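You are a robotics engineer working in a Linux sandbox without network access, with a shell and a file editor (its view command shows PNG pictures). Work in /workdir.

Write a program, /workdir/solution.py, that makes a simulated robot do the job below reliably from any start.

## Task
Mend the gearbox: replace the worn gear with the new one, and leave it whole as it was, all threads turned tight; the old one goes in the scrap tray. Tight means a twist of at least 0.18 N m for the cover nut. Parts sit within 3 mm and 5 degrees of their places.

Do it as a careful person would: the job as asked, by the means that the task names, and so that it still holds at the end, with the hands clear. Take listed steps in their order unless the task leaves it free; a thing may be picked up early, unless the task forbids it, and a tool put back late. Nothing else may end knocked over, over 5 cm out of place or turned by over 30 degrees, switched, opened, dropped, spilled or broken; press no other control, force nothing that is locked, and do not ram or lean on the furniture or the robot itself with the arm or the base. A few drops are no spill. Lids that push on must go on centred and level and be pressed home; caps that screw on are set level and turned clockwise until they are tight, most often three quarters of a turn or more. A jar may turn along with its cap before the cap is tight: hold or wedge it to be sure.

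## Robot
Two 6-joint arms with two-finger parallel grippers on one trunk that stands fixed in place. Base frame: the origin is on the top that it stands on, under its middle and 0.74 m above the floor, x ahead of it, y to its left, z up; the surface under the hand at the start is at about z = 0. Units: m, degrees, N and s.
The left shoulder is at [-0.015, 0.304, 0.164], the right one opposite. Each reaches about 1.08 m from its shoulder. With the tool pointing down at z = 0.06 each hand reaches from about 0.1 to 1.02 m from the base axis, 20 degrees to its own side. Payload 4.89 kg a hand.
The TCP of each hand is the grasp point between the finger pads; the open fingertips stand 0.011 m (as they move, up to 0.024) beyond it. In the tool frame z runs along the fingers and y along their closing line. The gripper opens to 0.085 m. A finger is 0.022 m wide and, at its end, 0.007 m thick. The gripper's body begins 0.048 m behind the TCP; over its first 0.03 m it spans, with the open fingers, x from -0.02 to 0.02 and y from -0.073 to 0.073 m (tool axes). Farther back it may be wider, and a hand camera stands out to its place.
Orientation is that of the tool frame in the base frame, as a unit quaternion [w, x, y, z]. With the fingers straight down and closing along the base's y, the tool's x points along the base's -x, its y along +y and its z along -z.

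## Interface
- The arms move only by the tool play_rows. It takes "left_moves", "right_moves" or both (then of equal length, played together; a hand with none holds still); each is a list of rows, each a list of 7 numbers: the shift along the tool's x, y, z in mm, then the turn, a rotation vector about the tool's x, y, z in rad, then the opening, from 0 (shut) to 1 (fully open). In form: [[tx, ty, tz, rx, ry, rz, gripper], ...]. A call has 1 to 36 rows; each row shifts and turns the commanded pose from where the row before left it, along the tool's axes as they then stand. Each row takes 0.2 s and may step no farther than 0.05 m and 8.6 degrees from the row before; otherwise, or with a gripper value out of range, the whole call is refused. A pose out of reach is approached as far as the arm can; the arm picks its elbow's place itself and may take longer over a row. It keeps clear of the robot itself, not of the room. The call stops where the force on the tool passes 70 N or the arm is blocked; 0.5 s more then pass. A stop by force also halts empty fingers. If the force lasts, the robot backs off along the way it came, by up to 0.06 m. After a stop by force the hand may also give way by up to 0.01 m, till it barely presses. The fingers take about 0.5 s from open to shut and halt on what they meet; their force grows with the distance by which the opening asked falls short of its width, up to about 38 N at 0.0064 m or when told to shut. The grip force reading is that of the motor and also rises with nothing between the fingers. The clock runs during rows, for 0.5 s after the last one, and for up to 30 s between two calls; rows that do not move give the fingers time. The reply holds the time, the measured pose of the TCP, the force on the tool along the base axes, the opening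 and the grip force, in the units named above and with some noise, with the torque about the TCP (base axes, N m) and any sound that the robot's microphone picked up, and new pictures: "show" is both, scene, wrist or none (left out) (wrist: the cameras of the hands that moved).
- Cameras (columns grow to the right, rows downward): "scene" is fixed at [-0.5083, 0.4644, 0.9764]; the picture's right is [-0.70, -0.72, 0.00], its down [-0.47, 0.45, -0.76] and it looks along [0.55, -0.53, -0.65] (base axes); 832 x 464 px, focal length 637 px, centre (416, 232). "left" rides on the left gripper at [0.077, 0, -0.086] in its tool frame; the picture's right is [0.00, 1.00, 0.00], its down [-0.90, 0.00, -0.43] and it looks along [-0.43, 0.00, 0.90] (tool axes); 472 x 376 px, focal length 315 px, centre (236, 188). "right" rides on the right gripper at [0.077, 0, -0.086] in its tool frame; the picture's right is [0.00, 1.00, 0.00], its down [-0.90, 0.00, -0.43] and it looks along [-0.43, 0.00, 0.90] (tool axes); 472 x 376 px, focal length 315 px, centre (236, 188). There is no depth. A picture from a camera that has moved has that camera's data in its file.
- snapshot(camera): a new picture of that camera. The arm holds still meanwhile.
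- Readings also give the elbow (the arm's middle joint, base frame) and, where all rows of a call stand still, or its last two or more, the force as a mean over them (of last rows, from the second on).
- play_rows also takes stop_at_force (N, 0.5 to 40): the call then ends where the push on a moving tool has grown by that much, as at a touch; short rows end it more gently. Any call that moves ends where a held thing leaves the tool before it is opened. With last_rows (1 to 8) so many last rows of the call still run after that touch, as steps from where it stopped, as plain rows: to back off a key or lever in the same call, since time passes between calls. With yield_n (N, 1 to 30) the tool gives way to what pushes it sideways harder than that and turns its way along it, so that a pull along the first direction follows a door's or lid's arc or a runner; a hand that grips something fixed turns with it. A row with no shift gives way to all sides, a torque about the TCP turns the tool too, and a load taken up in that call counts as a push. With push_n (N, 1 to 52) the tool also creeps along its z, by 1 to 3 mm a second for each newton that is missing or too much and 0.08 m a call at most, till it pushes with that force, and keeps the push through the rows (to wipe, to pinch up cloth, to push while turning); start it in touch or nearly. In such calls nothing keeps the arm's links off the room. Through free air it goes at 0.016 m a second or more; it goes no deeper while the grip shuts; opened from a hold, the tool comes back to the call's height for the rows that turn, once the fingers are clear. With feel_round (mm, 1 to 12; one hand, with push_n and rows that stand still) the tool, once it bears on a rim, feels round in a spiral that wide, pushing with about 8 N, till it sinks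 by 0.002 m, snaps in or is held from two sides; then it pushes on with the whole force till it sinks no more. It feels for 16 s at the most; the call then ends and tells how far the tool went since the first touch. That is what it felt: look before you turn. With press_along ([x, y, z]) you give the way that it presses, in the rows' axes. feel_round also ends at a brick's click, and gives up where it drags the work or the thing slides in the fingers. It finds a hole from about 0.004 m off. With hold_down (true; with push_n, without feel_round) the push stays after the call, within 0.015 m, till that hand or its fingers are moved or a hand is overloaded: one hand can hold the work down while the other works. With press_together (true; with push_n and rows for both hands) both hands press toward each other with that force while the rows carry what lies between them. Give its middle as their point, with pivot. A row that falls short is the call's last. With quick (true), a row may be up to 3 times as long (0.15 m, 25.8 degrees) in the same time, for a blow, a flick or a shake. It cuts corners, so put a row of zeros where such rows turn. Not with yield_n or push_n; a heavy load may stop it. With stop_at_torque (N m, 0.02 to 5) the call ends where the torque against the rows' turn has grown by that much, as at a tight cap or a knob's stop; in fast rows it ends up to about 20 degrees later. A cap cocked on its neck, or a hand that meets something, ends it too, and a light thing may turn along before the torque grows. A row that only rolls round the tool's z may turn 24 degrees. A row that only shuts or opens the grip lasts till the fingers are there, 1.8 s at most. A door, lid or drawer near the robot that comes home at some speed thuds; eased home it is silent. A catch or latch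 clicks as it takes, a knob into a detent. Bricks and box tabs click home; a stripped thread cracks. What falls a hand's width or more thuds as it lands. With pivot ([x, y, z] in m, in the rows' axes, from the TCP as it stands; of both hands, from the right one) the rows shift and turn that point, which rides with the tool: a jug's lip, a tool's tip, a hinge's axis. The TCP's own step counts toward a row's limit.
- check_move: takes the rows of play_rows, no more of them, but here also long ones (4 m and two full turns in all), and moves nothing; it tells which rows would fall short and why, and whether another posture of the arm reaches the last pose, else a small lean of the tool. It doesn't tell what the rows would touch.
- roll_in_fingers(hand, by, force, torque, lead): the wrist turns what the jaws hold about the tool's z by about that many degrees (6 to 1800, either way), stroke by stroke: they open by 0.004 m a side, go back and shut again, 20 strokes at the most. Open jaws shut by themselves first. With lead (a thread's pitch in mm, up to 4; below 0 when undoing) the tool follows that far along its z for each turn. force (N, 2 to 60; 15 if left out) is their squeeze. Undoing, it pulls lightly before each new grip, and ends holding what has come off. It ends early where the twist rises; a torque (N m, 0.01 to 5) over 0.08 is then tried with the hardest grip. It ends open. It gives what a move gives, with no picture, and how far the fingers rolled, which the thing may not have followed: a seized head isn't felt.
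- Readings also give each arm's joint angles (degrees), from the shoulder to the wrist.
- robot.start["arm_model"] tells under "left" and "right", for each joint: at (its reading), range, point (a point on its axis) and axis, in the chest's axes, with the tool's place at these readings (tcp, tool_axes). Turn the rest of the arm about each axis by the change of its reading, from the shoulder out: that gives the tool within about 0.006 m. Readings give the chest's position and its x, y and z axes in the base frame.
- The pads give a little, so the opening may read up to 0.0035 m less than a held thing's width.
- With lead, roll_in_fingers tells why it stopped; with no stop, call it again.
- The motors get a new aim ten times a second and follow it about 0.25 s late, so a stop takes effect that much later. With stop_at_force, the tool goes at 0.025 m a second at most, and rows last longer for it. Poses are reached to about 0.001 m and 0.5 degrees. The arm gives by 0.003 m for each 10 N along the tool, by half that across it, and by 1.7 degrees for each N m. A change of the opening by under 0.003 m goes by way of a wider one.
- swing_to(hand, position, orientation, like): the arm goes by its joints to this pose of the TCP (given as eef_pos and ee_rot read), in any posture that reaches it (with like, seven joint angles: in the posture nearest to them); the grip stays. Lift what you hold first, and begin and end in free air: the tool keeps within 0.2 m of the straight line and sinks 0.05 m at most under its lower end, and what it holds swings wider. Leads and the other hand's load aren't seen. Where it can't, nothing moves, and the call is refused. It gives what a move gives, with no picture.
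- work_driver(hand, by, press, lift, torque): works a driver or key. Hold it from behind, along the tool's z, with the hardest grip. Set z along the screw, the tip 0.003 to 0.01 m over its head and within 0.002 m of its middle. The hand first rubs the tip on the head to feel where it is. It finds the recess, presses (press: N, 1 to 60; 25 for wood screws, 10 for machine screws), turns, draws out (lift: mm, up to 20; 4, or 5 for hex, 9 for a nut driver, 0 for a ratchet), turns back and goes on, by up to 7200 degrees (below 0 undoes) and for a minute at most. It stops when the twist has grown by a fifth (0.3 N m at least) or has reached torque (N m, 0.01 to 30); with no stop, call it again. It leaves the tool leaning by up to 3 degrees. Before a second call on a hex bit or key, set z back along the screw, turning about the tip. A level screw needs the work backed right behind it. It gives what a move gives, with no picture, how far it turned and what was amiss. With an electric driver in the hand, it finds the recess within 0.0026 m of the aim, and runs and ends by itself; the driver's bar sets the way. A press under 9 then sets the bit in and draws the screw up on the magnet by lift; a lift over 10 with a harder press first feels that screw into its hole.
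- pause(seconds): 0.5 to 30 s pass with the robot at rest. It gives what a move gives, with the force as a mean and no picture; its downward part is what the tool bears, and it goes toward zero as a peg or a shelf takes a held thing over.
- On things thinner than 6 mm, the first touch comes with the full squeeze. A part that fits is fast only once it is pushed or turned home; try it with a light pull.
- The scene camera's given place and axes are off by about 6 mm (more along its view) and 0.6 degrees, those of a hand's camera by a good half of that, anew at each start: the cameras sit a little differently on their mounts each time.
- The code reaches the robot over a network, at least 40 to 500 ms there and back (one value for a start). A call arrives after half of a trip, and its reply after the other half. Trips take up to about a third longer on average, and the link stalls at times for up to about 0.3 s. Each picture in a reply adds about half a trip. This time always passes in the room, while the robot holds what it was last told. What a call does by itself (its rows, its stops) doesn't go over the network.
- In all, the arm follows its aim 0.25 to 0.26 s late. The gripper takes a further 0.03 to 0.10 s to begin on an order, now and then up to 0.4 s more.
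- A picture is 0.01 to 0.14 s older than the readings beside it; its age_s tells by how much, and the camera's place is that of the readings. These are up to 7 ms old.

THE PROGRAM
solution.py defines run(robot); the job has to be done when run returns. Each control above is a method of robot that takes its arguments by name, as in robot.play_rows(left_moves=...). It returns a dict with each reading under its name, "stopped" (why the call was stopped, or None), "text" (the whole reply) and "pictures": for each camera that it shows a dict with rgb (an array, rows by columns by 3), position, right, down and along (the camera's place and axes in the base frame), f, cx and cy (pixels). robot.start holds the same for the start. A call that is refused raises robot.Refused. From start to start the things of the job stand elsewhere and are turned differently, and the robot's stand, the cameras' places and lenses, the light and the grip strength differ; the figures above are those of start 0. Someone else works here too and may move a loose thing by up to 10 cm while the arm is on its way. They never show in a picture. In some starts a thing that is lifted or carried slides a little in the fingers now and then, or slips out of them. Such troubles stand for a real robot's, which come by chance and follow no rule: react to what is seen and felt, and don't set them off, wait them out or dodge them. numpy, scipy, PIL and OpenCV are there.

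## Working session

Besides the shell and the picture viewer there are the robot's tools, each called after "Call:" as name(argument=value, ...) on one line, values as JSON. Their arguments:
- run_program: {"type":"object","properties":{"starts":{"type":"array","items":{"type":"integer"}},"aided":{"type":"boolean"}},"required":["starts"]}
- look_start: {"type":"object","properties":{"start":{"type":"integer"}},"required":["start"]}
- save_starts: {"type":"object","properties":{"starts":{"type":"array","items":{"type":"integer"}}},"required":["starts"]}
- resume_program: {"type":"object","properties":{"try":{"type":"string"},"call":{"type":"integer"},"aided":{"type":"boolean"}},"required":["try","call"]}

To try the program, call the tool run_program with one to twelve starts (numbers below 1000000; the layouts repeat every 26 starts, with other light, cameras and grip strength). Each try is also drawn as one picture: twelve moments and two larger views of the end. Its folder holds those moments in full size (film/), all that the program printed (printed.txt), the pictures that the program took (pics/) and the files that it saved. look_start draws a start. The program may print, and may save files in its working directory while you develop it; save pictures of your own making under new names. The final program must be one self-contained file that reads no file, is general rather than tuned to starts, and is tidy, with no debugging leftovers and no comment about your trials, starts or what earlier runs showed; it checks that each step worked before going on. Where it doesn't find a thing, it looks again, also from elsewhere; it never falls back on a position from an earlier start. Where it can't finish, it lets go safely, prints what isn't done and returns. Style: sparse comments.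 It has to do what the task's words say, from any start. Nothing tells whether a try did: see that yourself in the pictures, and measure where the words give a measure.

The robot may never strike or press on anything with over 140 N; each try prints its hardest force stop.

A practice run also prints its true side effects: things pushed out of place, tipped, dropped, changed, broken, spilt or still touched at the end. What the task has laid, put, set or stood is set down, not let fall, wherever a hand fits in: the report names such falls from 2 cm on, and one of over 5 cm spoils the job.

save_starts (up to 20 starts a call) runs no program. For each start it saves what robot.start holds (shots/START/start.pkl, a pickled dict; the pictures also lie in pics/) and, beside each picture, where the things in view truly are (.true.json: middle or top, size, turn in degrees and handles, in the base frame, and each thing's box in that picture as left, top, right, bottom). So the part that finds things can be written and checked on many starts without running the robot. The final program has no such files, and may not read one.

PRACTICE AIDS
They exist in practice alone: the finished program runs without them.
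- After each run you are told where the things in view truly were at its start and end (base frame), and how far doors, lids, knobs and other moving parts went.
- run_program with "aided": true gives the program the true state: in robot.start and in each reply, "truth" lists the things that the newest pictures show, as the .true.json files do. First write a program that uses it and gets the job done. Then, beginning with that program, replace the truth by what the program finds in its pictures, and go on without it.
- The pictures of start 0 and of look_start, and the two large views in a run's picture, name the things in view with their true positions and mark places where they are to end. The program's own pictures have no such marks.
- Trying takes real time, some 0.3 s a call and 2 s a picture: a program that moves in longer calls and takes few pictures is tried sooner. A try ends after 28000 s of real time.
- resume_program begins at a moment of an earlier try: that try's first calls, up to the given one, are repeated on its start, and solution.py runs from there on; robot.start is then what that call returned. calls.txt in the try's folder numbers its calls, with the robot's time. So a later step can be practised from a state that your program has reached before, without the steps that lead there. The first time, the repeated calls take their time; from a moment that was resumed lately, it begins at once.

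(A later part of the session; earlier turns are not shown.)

```bash
cd /workdir; cat src/p1_vision* src/p2_things*
```

```text
"""Mends the gearbox: the worn gear goes to the scrap tray, the new one on its shaft.

Lengths are in metres and angles in degrees. The tool always points down, so its pose is
(x, y, z, heading), the heading being the direction from the TCP to the hand's camera.
A thing's pose is that of its underside. The gearbox's frame is centred on the stud, with x
pointing away from the motor.
"""
import copy
from contextlib import suppress

import cv2
import numpy as np
from scipy.ndimage import distance_transform_edt, map_coordinates
from scipy.optimize import least_squares
from scipy.spatial.transform import Rotation

CAMERA_PLACE = np.array([0.077, 0.0, -0.086])
CAMERA_AXES = np.array([[0, 1, 0], [-0.9027, 0, -0.4303], [-0.4303, 0, 0.9027]]).T
SHUT, FULL_OPENING = 0.0, 0.085
TRAVEL_HEIGHT = 0.1
ANY_HEADING = np.arange(0.0, 360, 15)

PLATE = (-0.116, 0.080, -0.038, 0.038)
COVER = (-0.069, 0.069, -0.028, 0.028)
TRAY = (-0.065, 0.065, -0.065, 0.065)
PLATE_TOP, SHAFT_TOP, STUD_TOP, TRAY_FLOOR = 0.012, 0.041, 0.057, 0.004
THREAD_START, THREAD_PITCH = 0.053, 0.001
TIGHT = 0.26


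class Trouble(Exception):
    """A step that did not work."""


def unit(angle):
    a = np.radians(angle)
    return np.stack([np.cos(a), np.sin(a), np.zeros_like(a)], -1)


def spin(angle):
    return np.column_stack([unit(angle), unit(angle + 90), [0, 0, 1]])


def wrap(angle, period=360):
    return (angle + period / 2) % period - period / 2


def ramp(value, low, high):
    return np.clip((value - low) / (high - low), 0, 1)


def apart(a, b):
    return np.hypot(a[0] - b[0], a[1] - b[1])


def placed(points, pose):
    return np.asarray(points) @ spin(pose[3]).T + pose[:3]


def poses(points, headings):
    points, headings = np.broadcast_arrays(np.atleast_2d(points), np.reshape(headings, (-1, 1)))
    return np.column_stack([points, headings[:, 0]])


def grid(xs, ys, z):
    return np.array([(x, y, z) for x in xs for y in ys], float)


def circle(radius, z=0.0, count=16):
    """Points on a circle, and their outward normals."""
    normals = unit(np.arange(count) * 360 / count)
    return radius * normals + [0, 0, z], normals


def rectangle(bounds, z=0.0, grow=0.0, step=0.003):
    """Points on a rectangle's sides, and their outward normals."""
    x0, x1, y0, y1 = np.add(bounds, [-grow, grow, -grow, grow])
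    xs, ys = (np.linspace(a, b, 2 * round((b - a) / step) + 1)[1::2] for a, b in ((x0, x1), (y0, y1)))
    sides = [grid([x1], ys, z), grid(xs, [y1], z), grid([x0], ys, z), grid(xs, [y0], z)]
    normals = [np.tile(unit(90 * i), (len(side), 1)) for i, side in enumerate(sides)]
    return np.vstack(sides), np.vstack(normals)


def frame(bounds, z, grow):
    return rectangle(bounds, z, grow, 0.018)[0]


def finger_reach(width):
    return np.interp(width, [0.026, 0.04, 0.056, 0.069, 0.085], [0.024, 0.023, 0.02, 0.0167, 0.011])


# ---------------------------------------------------------------- pictures

class Camera:
    """What is learned about a hand's camera: how it sits, and the table's colour in it."""

    def __init__(self):
        self.error = np.zeros(6)
        self.calibrated = False
        self.wood = None

    def learn_wood(self, views):
        logs = np.vstack([view.logs[view.clear][::7] for view in views])
        logs = logs[logs[:, 2] > np.percentile(logs[:, 2], 90) - 0.7]
        edges = np.arange(-0.1, 0.7, 0.01)
        density = cv2.GaussianBlur(np.histogram2d(*logs[:, :2].T, (edges, edges))[0], (0, 0), 2.5)
        red, green = np.meshgrid(edges[1:], edges[1:], indexing='ij')
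        density *= np.exp(-((red - 0.19) ** 2 + (green - 0.3) ** 2) / (2 * 0.09 ** 2))
        peak = np.array([red.flat[density.argmax()], green.flat[density.argmax()]])
        self.wood = np.median(logs[np.abs(logs[:, :2] - peak).max(1) < 0.06], 0)


class View:
    """A picture from a hand's camera, with the pixels that the fingers and their load leave clear."""

    def __init__(self, camera, picture, tool, width):
        self.camera, tcp, self.heading = camera, tool[:3], tool[3]
        self.rgb = picture['rgb'].astype(np.float32)
        self.focal = picture['f']
        self.centre = np.array([picture['cx'], picture['cy']]) - 0.5
        self.axes = np.column_stack([picture['right'], picture['down'], picture['along']])
        self.origin = tcp + self.axes @ CAMERA_AXES.T @ CAMERA_PLACE
        r, g, b = cv2.split(np.log(cv2.GaussianBlur(self.rgb, (0, 0), 0.8) + 4))
        self.logs = cv2.merge([r - g, g - b, g])
        self.clear = np.ones(g.shape, bool)
        jaw, tip = width / 2, finger_reach(width)
        for side in (-1, 1):
            sections = [grid([-x, x], side * np.array(ys), z) for x, ys, z in (
                (0.014, (jaw - 0.005, jaw + 0.013), tip + 0.005), (0.014, (jaw - 0.005, jaw + 0.025), tip - 0.035),
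                (0.018, (jaw / 2 - 0.005, 0.078), -0.05))]
            for pair in (sections[:2], sections[1:]):
                self.hide(tcp + np.vstack(pair) @ CAMERA_AXES @ self.axes.T)

    def hide(self, corners):
        corners = corners[(corners - self.origin) @ self.axes[:, 2] > 0.005]
        if len(corners) > 2:
            hull = cv2.convexHull(self.pixels(corners).astype(np.int32))
            self.clear = self.clear & (cv2.fillConvexPoly(np.ones(self.clear.shape, np.uint8), hull, 0) > 0)

    def pixels(self, points, error=None):
        error = self.camera.error if error is None else error
        local = ((points - self.origin) @ self.axes - error[3:]) @ Rotation.from_rotvec(error[:3]).as_matrix()
        return self.centre + self.focal * local[..., :2] / np.maximum(local[..., 2:], 1e-3)

    def sample(self, image, pixels):
        return map_coordinates(image, [pixels[..., 1], pixels[..., 0]], np.float32, order=1)

    def sees(self, pixels):
        return self.sample(self.clear.astype(np.float32), pixels) > 0.99

    def colour(self, name):
        """How well each pixel fits a material, judged against the table's colour."""
        if name.startswith('not '):
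            return 1 - self.colour(name[4:])
        rg, gb, light = cv2.split((self.logs - self.camera.wood).astype(np.float32))
        if name == 'yellow':
            return ramp(gb, 0.18, 0.34) * ramp(rg - 0.15 * gb, 0.22, 0.12)
        if name == 'red':
            return ramp(rg - 0.7 * np.maximum(gb, 0), 0.15, 0.3)
        if name == 'blue':
            return ramp(-rg - gb, 0.6, 0.85)
        if name == 'wood':
            return (ramp(np.abs(rg - 0.3 * gb), 0.11, 0.06) * ramp(gb, -0.17, -0.1) * ramp(gb, 0.28, 0.18)
                    * ramp(light, -1.1, -0.8))
        grey = ramp(-rg - gb, 0.12, 0.26) * ramp(-rg - gb, 0.85, 0.6) * ramp(light, -1.5, -1.1)
        if name == 'grey':
            return grey
        around = (cv2.medianBlur(np.clip(128 + 100 * light, 0, 255).astype(np.uint8), 91) - 128.0) / 100
        if name == 'white':
            return grey * ramp(light - around, 0.03, 0.16)
        return ramp(rg + gb, 0.1, 0.18) * ramp(rg + gb, 0.55, 0.42) * ramp(around - light, 0.05, 0.18)

    def tint(self, name):
        """An image that falls off where the material ends."""
        rg, gb, _ = self.camera.wood
        r, g, b = cv2.split(cv2.GaussianBlur(self.rgb, (0, 0), 0.6))
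        if name == 'grey':
            return 60 * np.log(b + 8) - 90 * np.log(r + 8)
        return g - b * np.exp(gb) if name == 'yellow' else r * np.exp(-rg - 0.1) - g


def top_view(views, colour, xs, ys, z):
    """Mean of a colour over the views on a level grid (0 where unseen), and where it is seen."""
    points = np.stack([*np.meshgrid(xs, ys, indexing='ij'), np.full((len(xs), len(ys)), z)], -1)
    total, seen = 0, 0
    for view in views:
        pixels = view.pixels(points)
        visible = view.sees(pixels)
        total, seen = total + visible * view.sample(view.colour(colour), pixels), seen + visible
    return np.stack([total / np.maximum(seen, 1), seen > 0]).astype(np.float32)


def match(views, pattern, centre, span, yaws, step):
    """Best score and (x, y, yaw) of a pattern, a list of (colour, points), around a place."""
    pad = int(max(np.hypot(*points[:, :2].T).max() for _, points in pattern) / step) + 2
    count = int(span / step)
    xs, ys = (c + step * np.arange(-count - pad, count + pad + 1) for c in centre[:2])
    maps = {key: top_view(views, key[0], xs, ys, key[1])
            for key in {(colour, z) for colour, points in pattern for z in points[:, 2]}}
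    size, best = 2 * count + 1, (0.0, (0.0, 0.0, 0.0))
    for yaw in yaws:
        shares = []
        for colour, points in pattern:
            cells = np.round((points @ spin(yaw).T)[:, :2] / step).astype(int) + pad
            total, seen = sum(maps[colour, z][:, i:i + size, j:j + size] for (i, j), z in zip(cells, points[:, 2]))
            shares.append(total / np.maximum(seen, 0.5 * len(points)))
        score = cv2.GaussianBlur((np.min(shares, 0) + np.mean(shares, 0)) / 2, (3, 3), 0)
        i, j = np.unravel_index(score.argmax(), score.shape)
        if score[i, j] > best[0]:
            best = (score[i, j], (xs[i + pad], ys[j + pad], yaw))
    return best


def find_edges(view, outline, pose, reach):
    """Where an outline's far-side edges lie in a view, within so many pixels of where they are expected."""
    colour, points, normals = outline
    world, outward = placed(points, pose), normals @ spin(pose[3]).T
    pixels = view.pixels(world)
    tangent = view.pixels(world + 1e-4 * np.cross([0, 0, 1], outward)) - pixels
    tangent /= np.linalg.norm(tangent, axis=1)[:, None]
    across = tangent[:, ::-1] * [-1, 1]
    offsets = np.arange(-reach - 4, reach + 4.1, 0.5)
    lines = pixels[:, None] + offsets[:, None] * across[:, None]
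    usable = (((view.origin - world) * outward).sum(1) < 0) & view.sees(lines[:, 0]) & view.sees(lines[:, -1])
    band = np.stack([lines + k * tangent[:, None] for k in (-1.5, 0, 1.5)])
    material, tint = (view.sample(image, band).mean(0) for image in (view.colour(colour), view.tint(colour)))
    slope = tint[:, 7:-9] - tint[:, 9:-7]
    strength = slope * ramp(material[:, :-16], 0.1, 0.5) * ramp(material[:, 16:], 1.1, 0.5)
    rows, peak = np.arange(len(points)), np.clip(strength.argmax(1), 1, strength.shape[1] - 2)
    before, middle, after = (slope[rows, peak + k] for k in (-1, 0, 1))
    shift = np.clip((after - before) / np.maximum(2 * (2 * middle - before - after), 1e-6), -1, 1)
    edges = pixels + (offsets[peak + 8] + shift / 2)[:, None] * across
    found = usable & (strength[rows, peak] > 1.5)
    return points[found], normals[found], edges[found], across[found], usable.sum()


def fit_outline(views, outline, pose, free=(0, 1, 3), calibrate=False):
    """Refines a pose on the outline's edges; also tells how well they bear it out, from 0 to 1."""
    pose, free, camera = np.array(pose, float), list(free), views[0].camera
    pose_scale, error_scale = np.array([0.01, 0.01, 0.01, 10.0])[free], np.repeat([0.007, 0.004], 3)

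    def unpack(values):
        moved = pose.copy()
        moved[free] += values[1:1 + len(free)] * pose_scale
        return moved, values[1 + len(free):] * error_scale if calibrate else camera.error

    def misfit(values):
        moved, error = unpack(values)
        swell = 0.0002 * values[0]
        gaps = [((view.pixels(placed(points + swell * normals, moved), error) - edges) * across).sum(1)
                for view, (points, normals, edges, across, _) in zip(views, found)]
        return np.concatenate(gaps + [0.3 * values])

    for reach in (20, 12, 6, 4, 3) if calibrate else (10, 5, 3, 3):
        found = [find_edges(view, outline, pose, reach) for view in views]
        start = np.r_[np.zeros(1 + len(free)), camera.error / error_scale if calibrate else []]
        result = least_squares(misfit, start, loss='cauchy', f_scale=reach / 6)
        pose, camera.error = unpack(result.x)
    good = np.vstack([edges[1] for edges in found])[np.abs(result.fun[:-len(start)]) < 1]
    support = (good[:, :2] ** 2).sum(0) / (0.4 * (outline[2][:, :2] ** 2).sum(0))
    return pose, min(len(good) / max(sum(edges[4] for edges in found), 1), *support)


def fit_teeth(view, centre, span):
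    """Centre of a level 40-tooth gear whose top face is at the given height, and how plainly it shows."""
    ring = circle(0.0198, count=160)[0]
    wave = np.exp(0.5j * np.pi * np.arange(160))
    r, g, b = cv2.split(np.log(view.rgb + 8))
    for step in (0.0008, 0.0002, 0.00005):
        offsets = np.arange(-span, span + step / 2, step)
        centres = centre + grid(offsets, offsets, 0)
        pixels = view.pixels(centres[:, None] + ring)
        seen, strength = view.sees(pixels), 0
        for image in (g, r - b):
            rings = view.sample(image, pixels)
            rings = np.tanh((rings - (np.roll(rings, 2, 1) + np.roll(rings, -2, 1)) / 2) / 0.15) * seen
            strength = np.maximum(strength, np.abs(rings @ wave) / np.sqrt(80 * ((rings ** 2).sum(1) + 8)))
        centre, span = centres[strength.argmax()], step
    return centre, strength.max()
# ---------------------------------------------------------------- things

class Thing:
    """Something on the table: its bulk, how it looks, and where it was last seen."""
    yaws = [0]
    look_ahead = 0.02
    kind = outline = None

    def __init__(self, name, bounds, height, pose=None):
        self.name, self.bounds, self.height, self.pose = name, bounds, height, pose

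    def corners(self, pose, grow=0.0):
        xs, ys = np.add(self.bounds, [-grow, grow, -grow, grow]).reshape(2, 2)
        return placed(np.vstack([grid(xs, ys, -grow), grid(xs, ys, self.height + grow)]), pose)

    def distance(self, points):
        local = (points - self.pose[:3]) @ spin(self.pose[3])
        x0, x1, y0, y1 = self.bounds
        gap = np.maximum([x0, y0, -1] - local, local - [x1, y1, self.height])
        return np.linalg.norm(np.maximum(gap, 0), axis=-1) + np.minimum(gap.max(-1), 0)

    def spot(self, views, span=0.42, near=False):
        """Takes the best place for it in the views as its pose, if that is good enough."""
        centre, step, yaws = (0.15, 0.0), 0.004, self.yaws
        if near:
            centre, step, yaws = self.pose, 0.002, self.pose[3] + (np.arange(-30, 31, 3) if len(yaws) > 1 else np.zeros(1))
        score, (x, y, yaw) = match(views, self.pattern, centre, span, yaws, step)
        if score > 0.6:
            self.pose = np.array([x, y, 0.0, yaw])
        return score > 0.6

    def measure(self, view):
        """Updates the pose from a close view; tells whether it is there."""
        for searching in (False, True):
            if searching and not self.spot([view], 0.05, near=True):
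                break
            pose, fit = fit_outline([view], self.outline, self.pose, (0, 1, 3) if len(self.yaws) > 1 else (0, 1))
            if fit > 0.5:
                self.pose = pose
                return True
        return False

    def look_poses(self):
        """TCP poses from which to measure it, and how much each is to be avoided."""
        below = self.pose[:3] * [1, 1, 0] - (CAMERA_PLACE[0] - self.look_ahead) * unit(ANY_HEADING)
        return poses(below + [0, 0, TRAVEL_HEIGHT], ANY_HEADING), 0.0

    def poses_across(self, alongs, half_width, height, sides=(-1, 1)):
        """Looks with the camera just inside a long edge, so that all four edges show against what is below."""
        along, side, turn, rise = map(np.ravel, np.meshgrid(alongs, sides, [0, -13, 13, -26, 26], [0, 0.04, 0.08]))
        cameras = np.column_stack([along, side * (half_width - 0.01), height + rise])
        headings = self.pose[3] + 90 * side + turn
        tools = poses(placed(cameras, self.pose) - CAMERA_PLACE[0] * unit(headings), headings)
        return tools, np.abs(turn) / 10 + rise / 0.03


class Leaflet(Thing):
    """The leaning board. It faces the work, so its frame is set well in front of it, with x pointing at it."""
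    yaws = np.arange(0, 360, 3)
    FRONT, SLOPE = 0.2, 0.717

    def __init__(self):
        super().__init__('leaflet', (self.FRONT, self.FRONT + 0.2, -0.215, 0.215), 0.27)
        across = np.linspace(-0.2, 0.2, 15)
        self.pattern = [('wood', grid([self.FRONT - 0.007], across, 0)),
                        ('not wood', self.face([0.008, 0.015, 0.03], across)),
                        ('not wood', self.face([0.03, 0.06], [-0.2, -0.17, 0.17, 0.2])),
                        ('wood', self.face([0.015, 0.03, 0.06], [-0.225, 0.225])),
                        ('grey', self.face([0.015, 0.03, 0.1], across))]

    def face(self, heights, ys):
        return np.vstack([grid([self.FRONT + self.SLOPE * z], ys, z) for z in heights])

    def corners(self, pose, grow=0.0):
        return placed(self.face(np.linspace(0, self.height, 10), np.linspace(-0.215, 0.215, 9)), pose)

    def distance(self, points):
        x, _, z = np.moveaxis((points - self.pose[:3]) @ spin(self.pose[3]), -1, 0)
        return np.maximum(super().distance(points), (self.FRONT + self.SLOPE * z - x) / np.hypot(1, self.SLOPE)) - 0.01


class Tray(Thing):
    kind = 'red'
    yaws = np.arange(0, 90, 6)

    def __init__(self, name, colour):
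        super().__init__(name, TRAY, 0.012)
        self.pattern = [(colour, frame(TRAY, 0.006, -0.006)), (colour, frame(TRAY, 0.006, -0.035)),
                        ('not ' + colour, frame(TRAY, 0.006, 0.008))]

    def measure(self, view):
        return self.spot([view], 0.1, near=True)

    def look_poses(self):
        return poses(self.pose[:3] + [0, 0, 0.14], ANY_HEADING), 0.0


class Box(Thing):
    """The gearbox: measured on its cover while that is on, else on its base plate."""
    kind = 'yellow'
    yaws = np.arange(0, 360, 5)

    def __init__(self, cover):
        super().__init__('gearbox', PLATE, 0.061)
        self.cover = cover

    @property
    def pattern(self):
        motor_end = ('grey', grid([-0.108, -0.095, -0.082], [-0.03, -0.02, 0.02, 0.03], PLATE_TOP))
        if self.cover.seated:
            return [('yellow', frame(COVER, 0.047, -0.005)), ('not yellow', frame(COVER, 0.047, 0.008)), motor_end]
        return [('grey', frame(PLATE, PLATE_TOP, -0.005)), ('not grey', frame(PLATE, PLATE_TOP, 0.007)),
                ('yellow', grid(np.linspace(-0.055, 0.055, 8), [-0.023, 0.023], 0.016))]

    @property
    def outline(self):
        return ('yellow', *rectangle(COVER, 0.047)) if self.cover.seated else ('grey', *rectangle(PLATE, PLATE_TOP))

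    def look_poses(self):
        return self.poses_across([0.01], COVER[3] if self.cover.seated else PLATE[3], 0.14)


class Part(Thing):
    """A part of the gearbox.

    seat: its place in the gearbox's frame; rest: how high its underside is when it first meets the
    stud or shaft; hold: the TCP's height over its underside; width: where the fingers take it.
    """

    def __init__(self, name, bounds, height, seat, rest, hold, width):
        super().__init__(name, bounds, height)
        self.seat, self.rest, self.hold, self.width = np.array(seat), rest, hold, width
        self.opening = width + 0.014
        self.seated = True

    def seat_pose(self, box):
        return np.r_[placed(self.seat, box.pose), box.pose[3]]

    def headings(self, pose, seated):
        return ANY_HEADING


class Nut(Part):
    kind = 'red'
    look_ahead = 0.008

    def __init__(self):
        super().__init__('cover nut', (-0.013, 0.013) * 2, 0.014, (0, 0, 0.047), STUD_TOP, 0.027, 0.026)
        self.pattern = [('red', circle(0.009, 0.014)[0]), ('not red', circle(0.019, 0.014)[0])]
        self.outline = ('red', *circle(0.013, 0.014, 48))

    def in_seat(self, view, box):
        middle = self.seat_pose(box) + [0, 0, 0.003, 0]
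        return view.sample(view.colour('red'), view.pixels(placed(self.pattern[0][1], middle))).mean() > 0.6


class Cover(Part):
    kind = 'yellow'
    yaws = np.arange(0, 180, 5)

    def __init__(self):
        super().__init__('cover', COVER, 0.015, (0, 0, 0.032), STUD_TOP - 0.011, 0.023, 0.056)
        self.pattern = [('yellow', frame(COVER, 0.015, -0.005)), ('not yellow', frame(COVER, 0.015, 0.008)),
                        ('not grey', frame(COVER, 0.015, 0.02))]
        self.outline = ('yellow', *rectangle(COVER, 0.015))

    def spot(self, views, span=0.42, near=False):
        yaw = self.pose[3]
        found = super().spot(views, span, near)
        self.pose[3] = yaw + wrap(self.pose[3] - yaw, 180)
        return found

    def in_seat(self, view, box):
        expected = self.seat_pose(box)
        pose, fit = fit_outline([view], self.outline, expected)
        return fit > 0.6 and apart(pose, expected) < 0.003 and abs(pose[3] - expected[3]) < 3

    def headings(self, pose, seated):
        return pose[3] + np.array([0.0, 180.0])

    def look_poses(self):
        return self.poses_across([0], COVER[3], 0.108)


class Gear(Part):
    """Taken by its hub or pinion with the fingertips on the disc, so that it cannot tip in them."""
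    kind = 'gear'
    DISC = 0.008
    COOLNESS = {'blue': 1.0, 'white': 0.35, 'brown': -0.25}

    def __init__(self, name, colour, height, seat, rest, width):
        super().__init__(name, (-0.021, 0.021) * 2, height, seat, rest, self.DISC + 0.024, width)
        self.opening, self.coolness = 0.026, self.COOLNESS[colour]
        self.pattern = [(colour, np.vstack([circle(r, 0.01)[0] for r in (0.011, 0.015)])),
                        ('not ' + colour, circle(0.028, 0.01)[0])]

    def headings(self, pose, seated):
        return pose[3] + np.add.outer([0, 180], [0, -15, 15, -30, 30]).ravel() if seated else ANY_HEADING

    def measure(self, view):
        coolness = view.camera.wood[:2].sum() - view.logs[..., 0] - view.logs[..., 1]
        for span in (0.015, 0.07):
            centre, strength = fit_teeth(view, np.r_[self.pose[:2], 0.01], span)
            face = np.median(view.sample(coolness, view.pixels(centre + circle(0.014)[0])))
            if strength > 0.5 and abs(min(face, 1.0) - self.coolness) < 0.3:
                self.pose = np.r_[centre[:2], 0, 0]
                return True
        return False

    def in_seat(self, view, box):
        expected = self.seat_pose(box)[:3] + [0, 0, self.DISC]
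        centre, strength = fit_teeth(view, expected, 0.004)
        return strength > 0.6 and apart(centre, expected) < 0.002
```

```bash
cd /workdir; cat src/p3_hand*
```

```text
# ---------------------------------------------------------------- arms

MAST = np.array([(-0.25 * z, 0, z) for z in np.arange(0, 1.1, 0.025)])
MAST_RADII = np.where(MAST[:, 2] < 0.02, 0.063, 0.046)


class Hand:
    """One arm: its readings, a model of its bulk, and its moves."""

    def __init__(self, robot, name):
        self.robot, self.name = robot, name
        self.base = np.add(robot.start['chest position'], robot.start['arm_model'][name]['point'][0])
        self.side = np.sign(self.base[1])
        self.camera = Camera()
        self.other = self.leaflet = None
        self.load, self.load_offset = None, None
        self.read(robot.start)
        self.opening = self.width
        self.way_to_rest = np.array([(0.27, 0, 0.42, 180), (0.2, 0, 0.62, 180), (0.1, 0.14, 0.69, 180),
                                     (-0.01, 0.16, 0.705, 180)]) * [1, self.side, 1, 1]
        self.rest, self.resting = self.way_to_rest[-1], False
        # A wall may be close by: the arm keeps within its shoulder's width, or that at which it began.
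        centres, radii, _ = self.body(self.pose[None], self.width)
        self.span = max(abs(self.base[1]) + 0.088, (self.side * centres[0, :, 1] + radii).max())

    def read(self, reply):
        w, x, y, z = reply[self.name + '_ee_rot']
        self.axes = Rotation.from_quat([x, y, z, w]).as_matrix()
        heading = np.degrees(np.arctan2(self.axes[1, 0], self.axes[0, 0]))
        self.pose = self.unwound(poses(reply[self.name + '_eef_pos'], heading))[0]
        self.width = reply[self.name + '_gripper_width']
        self.reply = reply

    # The arm's bulk

    def pan(self, tools):
        x, y = (tools[:, :2] - self.base[:2]).T
        return np.degrees(np.arctan2(-self.side * y, x) - np.arcsin(np.minimum(0.134 / np.hypot(x, y), 1)))

    def unwound(self, tools):
        """The poses with their headings on the turn that the last joint can give."""
        middle = 180 - self.side * self.pan(tools)
        return np.column_stack([tools[:, :3], middle + wrap(tools[:, 3] - middle)])

    def body(self, tools, opening, load=None):
        """Spheres (centres, radii) that cover the arm at each pose, and whether its joints allow the pose."""
        up, pan = np.array([0, 0, 1.0]), self.pan(tools)
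        out, offset = unit(-self.side * pan), unit(-self.side * (pan + 90))
        wrist = tools[:, :3] + 0.242 * up - 0.1 * out
        along, rise = ((wrist - self.base) * out).sum(1), wrist[:, 2] - self.base[2]
        span = np.hypot(along, rise)
        lean = np.arctan2(along, rise) - np.arccos(np.clip((0.425 ** 2 + span ** 2 - 0.392 ** 2) / (0.85 * span), -1, 1))
        elbow = self.base + 0.425 * (np.sin(lean)[:, None] * out + np.cos(lean)[:, None] * up)
        allowed = (span > 0.2) & (span < 0.805) & (along > 0.06) & (np.abs(tools[:, 3] - 180 + self.side * pan) < 168)

        base = np.broadcast_to(self.base, wrist.shape)
        shoulder, upper, fore = base + 0.138 * offset, elbow + 0.138 * offset, wrist - 0.127 * offset
        balls = [(base, 0.075), (base - 0.09 * up, 0.08), (shoulder, 0.075), (upper, 0.065),
                 (elbow + 0.027 * offset, 0.056), (fore, 0.06), (wrist, 0.047), ((fore + wrist) / 2, 0.045)]
        balls += [(shoulder + t * (upper - shoulder), 0.058) for t in np.linspace(0.15, 0.85, 6)]
        balls += [(elbow + t * (fore - elbow), 0.042) for t in np.linspace(0.15, 0.85, 6)]

        jaw, tip = opening / 2, 0.004 - finger_reach(opening)
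        hand = [(0, 0, 0.07, 0.025), (0, 0, 0.115, 0.04), (0, 0, 0.165, 0.045), (0, 0, 0.245, 0.06),
                (-0.04, 0, 0.11, 0.022), (0.068, 0, 0.1, 0.026)]
        for s in (-1, 1):
            hand += [(-0.007, s * (jaw + 0.004), tip, 0.0045), (0.007, s * (jaw + 0.004), tip, 0.0045),
                     (0, s * (jaw + 0.007), tip + 0.018, 0.012), (0, s * (jaw + 0.016), 0.035, 0.017),
                     (0, s * 0.048, 0.065, 0.024)]
        if load is not None:
            hand += [(x, y, 0.007 - load.hold, 0.007) for x, y, _ in frame(load.bounds, 0, -0.006)]
        ahead, aside = unit(tools[:, 3]), unit(tools[:, 3] + 90)
        balls += [(tools[:, :3] + x * ahead + y * aside + z * up, radius) for x, y, z, radius in hand]
        return np.stack([centre for centre, _ in balls], 1), np.array([radius for _, radius in balls]), allowed

    def clearance(self, tools, opening, load=None, things=()):
        """The least gap at each pose, with the other arm at rest; negative where the pose is ruled out."""
        centres, radii, allowed = self.body(tools, opening, load)
        centres, radii = centres[:, 2:], radii[2:]
        other, other_radii, _ = self.other.body(self.other.rest[None], FULL_OPENING)
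        fixed, fixed_radii = np.vstack([other[0], MAST]), np.r_[other_radii + 0.015, MAST_RADII]
        gaps = [self.span - self.side * centres[..., 1], *(thing.distance(centres) for thing in things),
                (np.linalg.norm(centres[:, :, None] - fixed, axis=-1) - fixed_radii).min(-1)]
        room = (np.min(gaps, 0) - radii).min(1)
        if self.leaflet.pose is not None:
            # The leaflet may be moved at any time, so a gap to it counts for less.
            gap = (self.leaflet.distance(centres) - radii).min(1)
            room = np.min([room, gap, gap / 4], 0)
        return np.where(allowed, room, -1.0)

    def room(self, tools, opening, load=None, things=()):
        """The least gap at each pose and on the way down to it."""
        above = np.maximum(tools, [-np.inf, -np.inf, TRAVEL_HEIGHT, -np.inf])
        return np.minimum(self.clearance(tools, opening, load, things), self.clearance(above, opening, load))

    def ranked(self, tools, opening, load=None, things=(), costs=0.0):
        tools = self.unwound(tools)
        return self.order(tools, self.room(tools, opening, load, things), costs)

    def order(self, tools, room, costs=0.0):
        """The free poses among these, the roomy ones that need little turning first."""
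        costs = costs + np.abs(tools[:, 3] - self.pose[3]) / 180 + 2 * ramp(room, 0.015, 0.0)
        return [tools[i] for i in np.argsort(costs, kind='stable') if room[i] > 0]

    def route(self, goal, opening):
        """Corners of a free way to the goal that passes over the low things, or None."""
        narrow = None
        for height in (TRAVEL_HEIGHT, 0.14, 0.2, 0.27, 0.35):
            first, last = (np.r_[p[:2], max(p[2], height), p[3]] for p in (self.pose, goal))
            middle = (first + last) / 2
            detours = [[]] + [[np.r_[x, y, middle[2:]]] for y in (middle[1], 0) for x in (0.15, 0.22, 0.3)]
            detours += [[np.r_[x, first[1:]], np.r_[x, last[1:]]] for x in (0.15, 0.22)]
            for detour in detours:
                corners = np.array([self.pose, first, *detour, last, goal])
                path = np.vstack([np.linspace(a, b, 2 + int(np.abs((b - a) / [0.012, 0.012, 0.012, 8]).max()))
                                  for a, b in zip(corners, corners[1:])])
                room = self.clearance(path, opening, self.load)
                free = np.argmax(room > 0)
                if room[free:].min() > 0 and room.min() > min(room[0], 0) - 0.003:
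                    if room.min() > min(room[0], room[-1], 0.01) - 0.002:
                        return corners[1:]
                    narrow = corners[1:] if narrow is None else narrow
        return narrow

    # Moves

    def row(self, shift=(0, 0, 0), turn=(0, 0, 0)):
        return [*map(float, np.multiply(shift, 1000)), *map(float, turn), min(self.opening / FULL_OPENING, 1.0)]

    def rows(self, corners, step=0.045, turn=8.0):
        """Rows along straight lines through the corners, which also level the tool."""
        rows, pose, axes = [], self.pose, self.axes
        for corner in corners:
            count = int(np.ceil(max(np.linalg.norm(corner[:3] - pose[:3]) / step, abs(corner[3] - pose[3]) / turn)))
            for ahead in np.linspace(pose, corner, count + 1)[1:]:
                aim = spin(ahead[3]) * [1, -1, -1]
                swing = Rotation.from_matrix(axes.T @ aim).as_rotvec()
                swing *= min(1.0, np.radians(turn + 0.5) / max(np.linalg.norm(swing), 1e-9))
                rows.append(self.row(axes.T @ (ahead[:3] - pose[:3]), swing))
                pose, axes = ahead, axes @ Rotation.from_rotvec(swing).as_matrix()
        return rows or [self.row()]

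    def play(self, rows, **options):
        """Plays the rows and tells why they were stopped, if they were."""
        for i in range(0, len(rows), 36):
            last = i + 36 >= len(rows)
            self.read(self.robot.play_rows(**{self.name + '_moves': rows[i:i + 36]},
                                           **{k: v for k, v in options.items() if last or k != 'show'}))
            if self.load and self.lost():
                raise Trouble(f'the {self.load.name} slipped out of the fingers')
            if self.reply['stopped']:
                break
        return self.reply['stopped']

    def go(self, goals, opening=None, must=True, **options):
        """Goes to the first goal to which there is a free way, but no lower than the travel height; gives that goal."""
        if self.resting:
            self.play(self.rows(self.way_to_rest[-2::-1]))
            self.resting = False
        opening = self.opening if opening is None else opening
        for goal in goals[:8]:
            corners = self.route(goal, max(opening, self.width))
            if corners is None:
                continue
            if 'fall short' in self.robot.check_move(**{self.name + '_moves': self.rows(corners, 1.0, 60)})['text']:
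                continue
            corners[-1, 2] = max(goal[2], TRAVEL_HEIGHT)
            step = 0.03 if self.load else 0.045
            rise = self.rows(corners[:1], step) if corners[0, 2] > self.pose[2] else []
            self.opening = opening
            stop = self.play(rise + self.rows(corners, step)[len(rise):] + [self.row()], **options)
            if stop or np.linalg.norm(self.pose[:3] - corners[-1, :3]) > 0.008:
                raise Trouble(f'the {self.name} hand did not get there ({stop})')
            return goal
        if must:
            raise Trouble(f'the {self.name} hand has no free way')
        return None

    def retire(self):
        self.go(self.way_to_rest[:1], FULL_OPENING)
        stop = self.play(self.rows(self.way_to_rest[1:]))
        self.resting = True
        if stop:
            raise Trouble(f'the {self.name} arm did not get out of the way ({stop})')

    def shift(self, goal, step=0.02, **options):
        return self.play(self.rows([np.array(goal, float)], step), **options)

    def lower(self, goal):
        if self.shift(goal, stop_at_force=6):
            raise Trouble(f'something is in the way of the {self.name} hand')

    def rise(self, height):
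        """Goes straight up with a light pull at most; tells whether it got there."""
        return self.pose[2] > height - 0.003 or not self.shift(np.r_[self.pose[:2], height, self.pose[3]], stop_at_force=9)

    def align(self, goal, tolerance=0.0005):
        for _ in range(4):
            if apart(self.pose, goal) < tolerance and abs(self.pose[2] - goal[2]) < 0.0015:
                break
            self.shift(goal)

    def roll(self, angle, step=23.0, lead=0.0, **options):
        count = int(np.ceil(abs(angle) / step))
        if abs(angle) > 0.5:
            row = self.row((0, 0, -lead * angle / count / 360), (0, 0, -np.radians(angle / count)))
            return self.play([row] * count, **options)

    def stroke(self, opening):
        """The lowest and highest heading to which the tool can roll where it is."""
        ends = []
        for way in (-5, 5):
            tools = poses(self.pose[:3], self.pose[3] + way * np.arange(72))
            free = np.r_[True, self.clearance(tools[1:], opening) > 0]
            ends.append(tools[max(np.argmin(free) - 2, 0), 3])
        return ends

    def grip(self, opening):
        self.opening = opening
        self.play([self.row()] * 2)

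    def settle(self, lowest, force=4.0, **options):
        """Creeps down till the tool bears on something; tells whether it does above the lowest height."""
        while self.pose[2] > lowest:
            before = self.pose[2]
            self.play([self.row()] * int(np.clip((before - lowest) / 0.0014, 3, 14)), push_n=force, **options)
            if before - self.pose[2] < 0.0005 or self.force()[2] > 0.6 * force:
                return True
        return False

    def tug(self):
        """Pulls up lightly, and tells whether what the fingers hold is fast."""
        level = self.pose[2]
        for _ in range(4):
            self.play([self.row((0, 0, -0.0018))] + [self.row()] * 3)
            if self.force()[2] < -1.5 or self.pose[2] > level + 0.0013:
                break
        return self.force()[2] < -1.5

    def take(self, part):
        along = (part.pose[:3] - self.pose[:3]) @ unit(self.pose[3])
        turn = 180 * np.round((part.pose[3] - self.pose[3]) / 180)
        self.load, self.load_offset = part, np.array([along, 0, -part.hold, turn])

    def lost(self):
        return self.width < self.load.width - 0.006

    def tool_for(self, pose):
        """The TCP's pose, at its present heading, that has the load at this place."""
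        return np.r_[pose[:3] - spin(self.pose[3]) @ self.load_offset[:3], self.pose[3]]

    def release(self):
        part, self.load = self.load, None
        part.pose = np.r_[placed(self.load_offset[:3], self.pose)[:2], 0, self.pose[3] + self.load_offset[3]]
        self.grip(part.opening)

    def force(self):
        return np.array(self.reply.get(self.name + '_mean force') or self.reply[self.name + '_force'])

    def twist(self):
        """The torque against a clockwise turn, as a mean of a few readings."""
        readings = [self.reply[self.name + '_ft_torque'][2]]
        for _ in range(3):
            self.play([self.row()])
            readings.append(self.reply[self.name + '_ft_torque'][2])
        return np.mean(readings)

    def view(self):
        view = View(self.camera, self.reply['pictures'][self.name], self.pose, self.width)
        if self.load is not None:
            view.hide(self.load.corners(self.pose - [0, 0, self.load.hold, 0], 0.004))
        return view
```

```bash
cd /workdir; cat src/p4_job*
```

```text
# ---------------------------------------------------------------- the job

UP = np.array([0, 0, 1.0, 0])
SURVEY_HEIGHT = 0.38
VIEWPOINTS = [(0.16, -0.06), (0.26, 0.0), (0.14, -0.18)]
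MAP_STEP = 0.005
MAP_X, MAP_Y = np.arange(-0.2, 0.5, MAP_STEP), np.arange(-0.45, 0.45, MAP_STEP)


class Job:
    def __init__(self, robot):
        self.nut, self.cover = Nut(), Cover()
        self.leaflet, self.box, self.scrap = Leaflet(), Box(self.cover), Tray('scrap tray', 'red')
        self.idler = Gear('idler', 'blue', 0.014, (0, 0, 0.028), STUD_TOP, 0.016)
        self.worn, self.new = (Gear(name, colour, 0.018, (-0.026, 0, 0.019), SHAFT_TOP, 0.012)
                               for name, colour in (('worn gear', 'brown'), ('new gear', 'white')))
        self.new.seated = False
        self.parts = [self.nut, self.cover, self.idler, self.worn, self.new]
        self.hands = [Hand(robot, 'left'), Hand(robot, 'right')]
        for hand, other in (self.hands, self.hands[::-1]):
            hand.other, hand.leaflet = other, self.leaflet
        self.Refused = robot.Refused
        self.bare = None
        self.missing = []
        self.undone = 0.0

    @property
    def hand(self):
        """The hand at work; the other one is at rest."""
        return self.hands[0]

    def lying(self, *but):
        """The things that are known to be on the table."""
        things = [self.box, self.scrap] + [part for part in self.parts if not part.seated]
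        return [thing for thing in things if thing.pose is not None and thing not in (*but, self.hand.load)]

    def use(self, hand):
        if hand is not self.hand:
            self.hand.retire()
            self.hands.reverse()

    # Looking

    def survey(self, viewpoint):
        """Looks all round from above, and notes the leaflet and where the table is bare."""
        hand, views, (x, y) = self.hand, [], viewpoint
        for tool in sorted(hand.unwound(poses([x, hand.side * y, SURVEY_HEIGHT], [0, 90, 180, 270])),
                           key=lambda tool: tool[3], reverse=bool(hand.pose[3] > 180)):
            if hand.go([tool], SHUT, must=False, show='wrist') is not None:
                views.append(hand.view())
        if not views:
            raise Trouble('the table cannot be surveyed')
        if hand.camera.wood is None:
            hand.camera.learn_wood(views)
        self.spot_leaflet(views)
        wood, seen = top_view(views, 'wood', MAP_X, MAP_Y, 0)
        self.bare = np.where(seen > 0, wood > 0.4, False if self.bare is None else self.bare)
        return views

    def spot_leaflet(self, views, near=False):
        before = self.leaflet.pose
        if self.leaflet.spot(views, 0.2, near) and self.box.pose is not None:
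            if self.leaflet.distance(self.box.pose[:3]) < 0.02:
                self.leaflet.pose = before

    def glance(self):
        """Looks where the leaflet stands now, unless it is far from the work."""
        if self.leaflet.pose is not None and self.leaflet.distance(self.box.pose[:3]) < 0.2:
            hand, (x, y) = self.hand, VIEWPOINTS[0]
            tools = poses([x, hand.side * y, SURVEY_HEIGHT], self.leaflet.pose[3] + np.array([180, 160, 200]))
            if hand.go(hand.unwound(tools), SHUT, must=False, show='wrist') is not None:
                self.spot_leaflet([hand.view()], near=True)

    def masked(self, view, wanted):
        """The view without the things that could be taken for the wanted one."""
        view = copy.copy(view)
        for thing in (self.leaflet, *self.lying(wanted), *(part for part in self.parts if part.seated)):
            if thing.pose is not None and (thing is self.leaflet or thing.kind == wanted.kind):
                if not (thing is self.cover and thing.seated):
                    view.hide(thing.corners(thing.pose, 0.002))
        return view

    def look(self, tools, costs, avoid=None):
        """A view from the best of these poses, leaving out those near a heading; None if none is free."""
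        hand = self.hand
        opening = hand.opening if hand.load else FULL_OPENING
        if avoid is not None:
            costs = costs + 6 * ramp(np.abs(wrap(tools[:, 3] - avoid)), 150, 0)
        tools = hand.ranked(tools, max(opening, hand.width), hand.load, costs=costs)
        return None if hand.go(tools, opening, must=False, show='wrist') is None else hand.view()

    def inspect(self, thing):
        """Measures a thing from close by; gives the view, or None if it is not near where it was last seen."""
        missed = None
        for _ in range(4):
            before, view = thing.pose.copy(), self.look(*thing.look_poses(), missed)
            if view is None:
                break
            if not thing.measure(self.masked(view, thing)):
                if missed is not None:
                    break
                missed = view.heading
            elif apart(before, thing.pose) < 0.012 and abs(wrap(thing.pose[3] - before[3])) < 10:
                return view
        return None

    def search(self, thing):
        """Surveys the table and inspects the likeliest places; gives the view of the thing, or None."""
        for viewpoint in VIEWPOINTS:
            views = [self.masked(view, thing) for view in self.survey(viewpoint)]
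            for _ in range(3):
                if not thing.spot(views):
                    break
                for view in views:
                    view.hide(thing.corners(thing.pose))
                if view := self.inspect(thing):
                    return view
        return None

    def locate(self, thing):
        """Measures a thing, searching for it if need be; gives the view of it."""
        view = self.inspect(thing) or (None if self.hand.load else self.search(thing))
        if view is None:
            self.missing.append(thing)
            raise Trouble(f'the {thing.name} is not to be found')
        for part in self.parts:
            if part.seated:
                part.pose = part.seat_pose(self.box)
        return view

    def calibrate(self):
        """Finds how the camera sits on its mount from views of the cover's outline from both sides."""
        box, camera, views = self.box, self.hand.camera, []
        first = 1 if wrap(self.hand.pose[3] - box.pose[3]) > 0 else -1
        for side, rise in ((first, 0), (first, 0.08), (-first, 0.08), (-first, 0)):
            if view := self.look(*box.poses_across([-rise / 2, rise / 2], COVER[3], 0.14 + rise, [side])):
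                views.append(view)
        if len(views) > 2 and box.spot(views, 0.03, near=True):
            pose, fit = fit_outline(views, box.outline, box.pose, calibrate=True)
            if fit > 0.7:
                box.pose, camera.calibrated = pose, True
                return
        camera.error = np.zeros(6)
        raise Trouble(f'the {self.hand.name} camera could not be checked')

    # Handling

    def grasps(self, hand, part, pose, seated):
        """TCP poses that hold the part at this pose, and which of them are free for the hand."""
        tools = hand.unwound(poses(pose[:3] + [0, 0, part.hold], part.headings(pose, seated)))
        things = self.lying(part, self.scrap, *([self.box] if seated else []))
        return tools, hand.room(tools, part.opening, None, things)

    def destinations(self, hand, part, place):
        if place is self.box:
            return self.grasps(hand, part, part.seat_pose(self.box), True)
        return self.grasps(hand, part, self.scrap.pose + TRAY_FLOOR * UP, False)

    def choose(self, hand, part, tools, room, at_seat):
        """The free poses, best first; in the gearbox the fingers keep clear of the next gear's shaft."""
        askew = np.abs(wrap(tools[:, 3] - self.box.pose[3], 180)) / 30
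        return hand.order(tools, room, askew if at_seat and part.kind == 'gear' else 0.0)

    def options(self, hand, part, place):
        """The hand's grasps of the part, and how much room each leaves here and at the place."""
        tools, room = self.grasps(hand, part, part.pose, part.seated)
        if place is not None:
            there = self.destinations(hand, part, place)[1]
            room = np.minimum(room, there if part is self.cover else there.max())
        return tools, room

    def approach(self, part, place):
        """Brings the better placed hand over the measured part; tells whether it can also reach the place."""
        self.glance()
        for _ in range(3):
            for goal in (place, None):
                own, other = (min(self.options(hand, part, goal)[1].max(), 0.012) for hand in self.hands)
                if max(own, other) > 0:
                    break
            if other > 0 and (own <= 0 or other > own + 0.004):
                self.use(self.hand.other)
            self.locate(self.box if part.seated else part)
            if tools := self.choose(self.hand, part, *self.options(self.hand, part, goal), part.seated):
                self.hand.go(tools, part.opening)
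                return goal is place
        raise Trouble(f'the {part.name} is out of reach')

    def grasp(self, part):
        hand = self.hand
        goal = np.r_[part.pose[:3] + [0, 0, part.hold], hand.pose[3]]
        hand.lower(goal + 0.008 * UP)
        if part.kind == 'gear':
            hand.align(goal + 0.008 * UP)
            hand.settle(goal[2] - 0.004, 3)
            hand.play([hand.row((0, 0, -0.0018))])
        else:
            hand.align(goal)
        hand.grip(SHUT)
        if abs(hand.width - part.width + 0.001) > 0.004:
            raise Trouble(f'the fingers missed the {part.name}')

    def lift(self, part):
        hand = self.hand
        hand.take(part)
        if not hand.rise(hand.pose[2] + (part.rest - part.seat[2] + 0.005 if part.seated else 0.01)):
            hand.release()
            raise Trouble(f'the {part.name} does not come off')
        part.seated = False

    def regrip(self, pose):
        hand = self.hand
        hand.grip(self.nut.opening)
        hand.roll(pose[3] - hand.pose[3])
        hand.align(pose)
        hand.grip(SHUT)
        if abs(hand.width - self.nut.width) > 0.004:
            raise Trouble('the fingers missed the cover nut')

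    def unscrew(self):
        hand = self.hand
        low, high = hand.stroke(self.nut.opening)
        start = self.nut.pose[:3] + [0, 0, self.nut.hold]
        while self.undone < 15 * 360:
            self.regrip(np.r_[start, low] + THREAD_PITCH * min(self.undone / 360, 7) * UP)
            hand.roll(high - low, lead=THREAD_PITCH)
            self.undone += high - low
            if not hand.tug():
                return
        raise Trouble('the cover nut does not come undone')

    def parking(self, part):
        """TCP poses that set the held part on bare table near the gearbox."""
        hand = self.hand
        cells = grid(MAP_X, MAP_Y, 0)
        taken = np.min([thing.distance(cells) for thing in (self.leaflet, *self.lying()) if thing.pose is not None], 0) < 0.002
        room = distance_transform_edt(np.pad(self.bare & ~taken.reshape(self.bare.shape), 1))[1:-1, 1:-1] * MAP_STEP
        tools = np.vstack([poses(cells[room.ravel() > 0.035][::3], heading) for heading in range(0, 360, 30)])
        rim = frame(part.bounds, 0, 0) if part is self.cover else circle(part.bounds[1])[0]
        points = tools[:, None, :3] + rim[:, :1] * unit(tools[:, 3:]) + rim[:, 1:2] * unit(tools[:, 3:] + 90)
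        margin = map_coordinates(room, [(points[..., 0] - MAP_X[0]) / MAP_STEP, (points[..., 1] - MAP_Y[0]) / MAP_STEP],
                                 order=1).min(1)
        costs = np.hypot(*(tools[:, :2] - self.box.pose[:2]).T) / 0.1 + 2 * ramp(margin, 0.035, 0.01)
        best = [i for i in np.argsort(costs) if margin[i] > 0.01][:1200]
        tools, costs = tools[best] + part.hold * UP, costs[best]
        either = [hand.other.room(hand.other.unwound(tools + [0, 0, 0, turn]), part.opening) for turn in (0, 180)]
        return hand.ranked(tools, part.opening, part, self.lying(), costs + 2 * (np.max(either, 0) < 0.005))

    def set_down(self, part, tools):
        """Lowers the held part at the first of the poses that can be reached, and lets go once it stands."""
        hand = self.hand
        goal = hand.go(tools)
        if hand.shift(goal + 0.012 * UP, stop_at_force=6) or not hand.settle(goal[2] - 0.008):
            self.bare &= np.hypot(*np.meshgrid(MAP_X - hand.pose[0], MAP_Y - hand.pose[1], indexing='ij')) > 0.03
            raise Trouble(f'the {part.name} does not stand there')
        hand.release()

    def park(self, part):
        self.set_down(part, self.parking(part))

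    def insert(self, part):
        """Lowers the held part over the stud or shaft, feeling for the hole if it does not slide on."""
        hand = self.hand
        self.locate(self.box)
        tools, room = self.destinations(hand, part, self.box)
        if part is self.cover:
            room[np.abs(wrap(tools[:, 3] + hand.load_offset[3] - self.box.pose[3])) > 90] = -1
        if part is self.nut:
            room[tools[:, 3] < np.percentile(tools[room > 0, 3], 80)] = -1
        hand.go(self.choose(hand, part, tools, room, True))
        above = hand.tool_for(part.seat_pose(self.box)) + (part.rest - part.seat[2] + 0.007) * UP
        hand.lower(above)
        hand.align(above)
        home, slack = (THREAD_START, 0.0025) if part is self.nut else (part.seat[2], 0.006)
        for feeling in (True, True, False):
            if not hand.settle(home + part.hold - 0.008, yield_n=1):
                break
            if hand.pose[2] < home + part.hold + slack:
                return
            if feeling:
                hand.play([hand.row()] * 2, push_n=6, feel_round=4)
        raise Trouble(f'the {part.name} does not go on')

    def start_thread(self):
        hand = self.hand
        low, high = hand.stroke(self.nut.opening)
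        for _ in range(3):
            begin = hand.pose.copy()
            hand.roll(low - begin[3], push_n=5)
            self.undone -= begin[3] - low
            if hand.tug():
                return
            hand.settle(begin[2] - 0.003)
            self.regrip(np.r_[begin[:3], high])
        raise Trouble('the thread of the cover nut did not take')

    # Steps

    def fetch(self, part, place=None):
        """Takes the part in a hand that can reach the place, by way of the table if no hand reaches both."""
        for _ in range(2):
            direct = self.approach(part, place)
            self.grasp(part)
            if part is self.nut and part.seated:
                self.unscrew()
            self.lift(part)
            if direct:
                return
            self.park(part)
        raise Trouble(f'no hand can bring the {part.name} to the {place.name}')

    def get_ready(self):
        for hand in self.hands:
            hand.shift(np.r_[hand.pose[:2], max(hand.pose[2], SURVEY_HEIGHT), hand.pose[3]], 0.04)
        self.hands.sort(key=lambda hand: hand.side * hand.pose[1])
        self.use(self.hand.other)

    def find_things(self):
        wanted = [self.box, self.scrap, self.new]
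        for viewpoint in VIEWPOINTS:
            views = self.survey(viewpoint)
            wanted = [thing for thing in wanted if not thing.spot([self.masked(view, thing) for view in views])
                      and (thing.pose is None or thing is self.box)]
            if not wanted:
                break
        else:
            raise Trouble(f'the {wanted[0].name} is not to be found')
        for part in self.parts[:4]:
            part.pose = part.seat_pose(self.box)

    def check_cameras(self):
        for hand in list(self.hands):
            if not hand.camera.calibrated:
                self.use(hand)
                self.find_things()
                self.calibrate()

    def take_off(self, part):
        if part.seated:
            self.fetch(part)
            self.park(part)

    def discard(self, part):
        if part.seated or self.scrap.distance(part.pose[:3]) > -0.01:
            self.fetch(part, self.scrap)
            self.locate(self.scrap)
            self.set_down(part, self.hand.order(*self.destinations(self.hand, part, self.scrap)))
        self.locate(self.scrap)
        self.locate(part)
        if self.scrap.distance(part.pose[:3]) > -0.01:
            raise Trouble(f'the {part.name} is not in the scrap tray')

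    def put_on(self, part):
        if not part.seated:
            self.fetch(part, self.box)
            self.insert(part)
            if part is self.nut:
                self.start_thread()
            self.hand.release()
            part.seated = True
        if not part.in_seat(self.locate(self.box), self.box):
            raise Trouble(f'the {part.name} is not in its seat')

    def tighten(self, nut):
        """Runs the nut down, then draws it up in small steps while pressing on the gearbox to keep it still."""
        hand = self.hand
        self.approach(nut, None)
        start = nut.pose[:3] + [0, 0, nut.hold + 0.001]
        hand.lower(np.r_[start, hand.pose[3]] + 0.008 * UP)
        low, high = hand.stroke(nut.opening)
        twist = 0.0
        while twist < TIGHT and self.undone > -1080:
            self.regrip(np.r_[start, high] + THREAD_PITCH * np.clip(self.undone / 360, 0, 7) * UP)
            if hand.roll(low + 60 - high, 23 if self.undone > 900 else 8, lead=THREAD_PITCH, stop_at_torque=0.12):
                for _ in range(14):
                    hand.roll(-4, push_n=14)
                    twist = hand.twist()
                    if twist >= TIGHT:
                        break
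            self.undone -= high - hand.pose[3]
        hand.play([hand.row((0, 0, -0.004))])
        hand.grip(nut.opening)
        if twist < TIGHT or self.undone > 900:
            raise Trouble('the cover nut does not draw the cover down')
        view = self.locate(self.box)
        if not (nut.in_seat(view, self.box) and self.cover.in_seat(view, self.box)):
            raise Trouble('the gearbox is not whole')
        print(f'The cover nut is tight at {twist:.2f} N m.')

    def clear_hand(self):
        """Gets the hand empty and up, with what it held set down."""
        hand, part = self.hand, self.hand.load
        if part and (hand.lost() or not hand.rise(TRAVEL_HEIGHT)):
            hand.release()
            self.missing.append(part)
        elif not part and hand.opening == SHUT and hand.pose[2] < TRAVEL_HEIGHT:
            hand.grip(min(hand.width + 0.014, FULL_OPENING))
        if not hand.rise(TRAVEL_HEIGHT):
            raise Trouble(f'the {hand.name} hand is caught')
        if hand.load:
            self.park(part)

    def recover(self):
        """Clears the hand and looks for what went missing; a part may have slid back into its seat."""
        self.clear_hand()
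        while self.missing:
            thing = self.missing.pop()
            if isinstance(thing, Part):
                view = self.look(*self.box.look_poses()) if apart(thing.pose, self.box.pose) < 0.12 else None
                thing.seated = view is not None and thing.in_seat(view, self.box)
            self.locate(self.box if thing in self.parts and thing.seated else thing)

    def let_go(self):
        hand = self.hand
        with suppress(Trouble, self.Refused):
            self.clear_hand()
        with suppress(Trouble, self.Refused):
            if hand.load:
                hand.settle(hand.load.hold - 0.008)
                hand.release()
                hand.rise(TRAVEL_HEIGHT)

    def attempt(self, step, *args):
        for tries in range(6):
            try:
                if tries:
                    self.recover()
                return step(*args)
            except (Trouble, self.Refused) as trouble:
                print(f'Trouble: {trouble}.')
        raise Trouble('giving up')

    def run(self):
        steps = [('get the arms ready', self.get_ready), ('find the things', self.check_cameras)]
        steps += [(f'take off the {part.name}', self.take_off, part) for part in (self.nut, self.cover, self.idler)]
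        steps += [('put the worn gear in the scrap tray', self.discard, self.worn)]
        steps += [(f'put on the {part.name}', self.put_on, part) for part in (self.new, self.idler, self.cover, self.nut)]
        steps += [('tighten the cover nut', self.tighten, self.nut)]
        try:
            while steps:
                self.attempt(*steps[0][1:])
                steps.pop(0)
            print('The gearbox is mended.')
        except Trouble:
            self.let_go()
            print('Not done: ' + '; '.join(step[0] for step in steps) + '.')


def run(robot):
    Job(robot).run()
```

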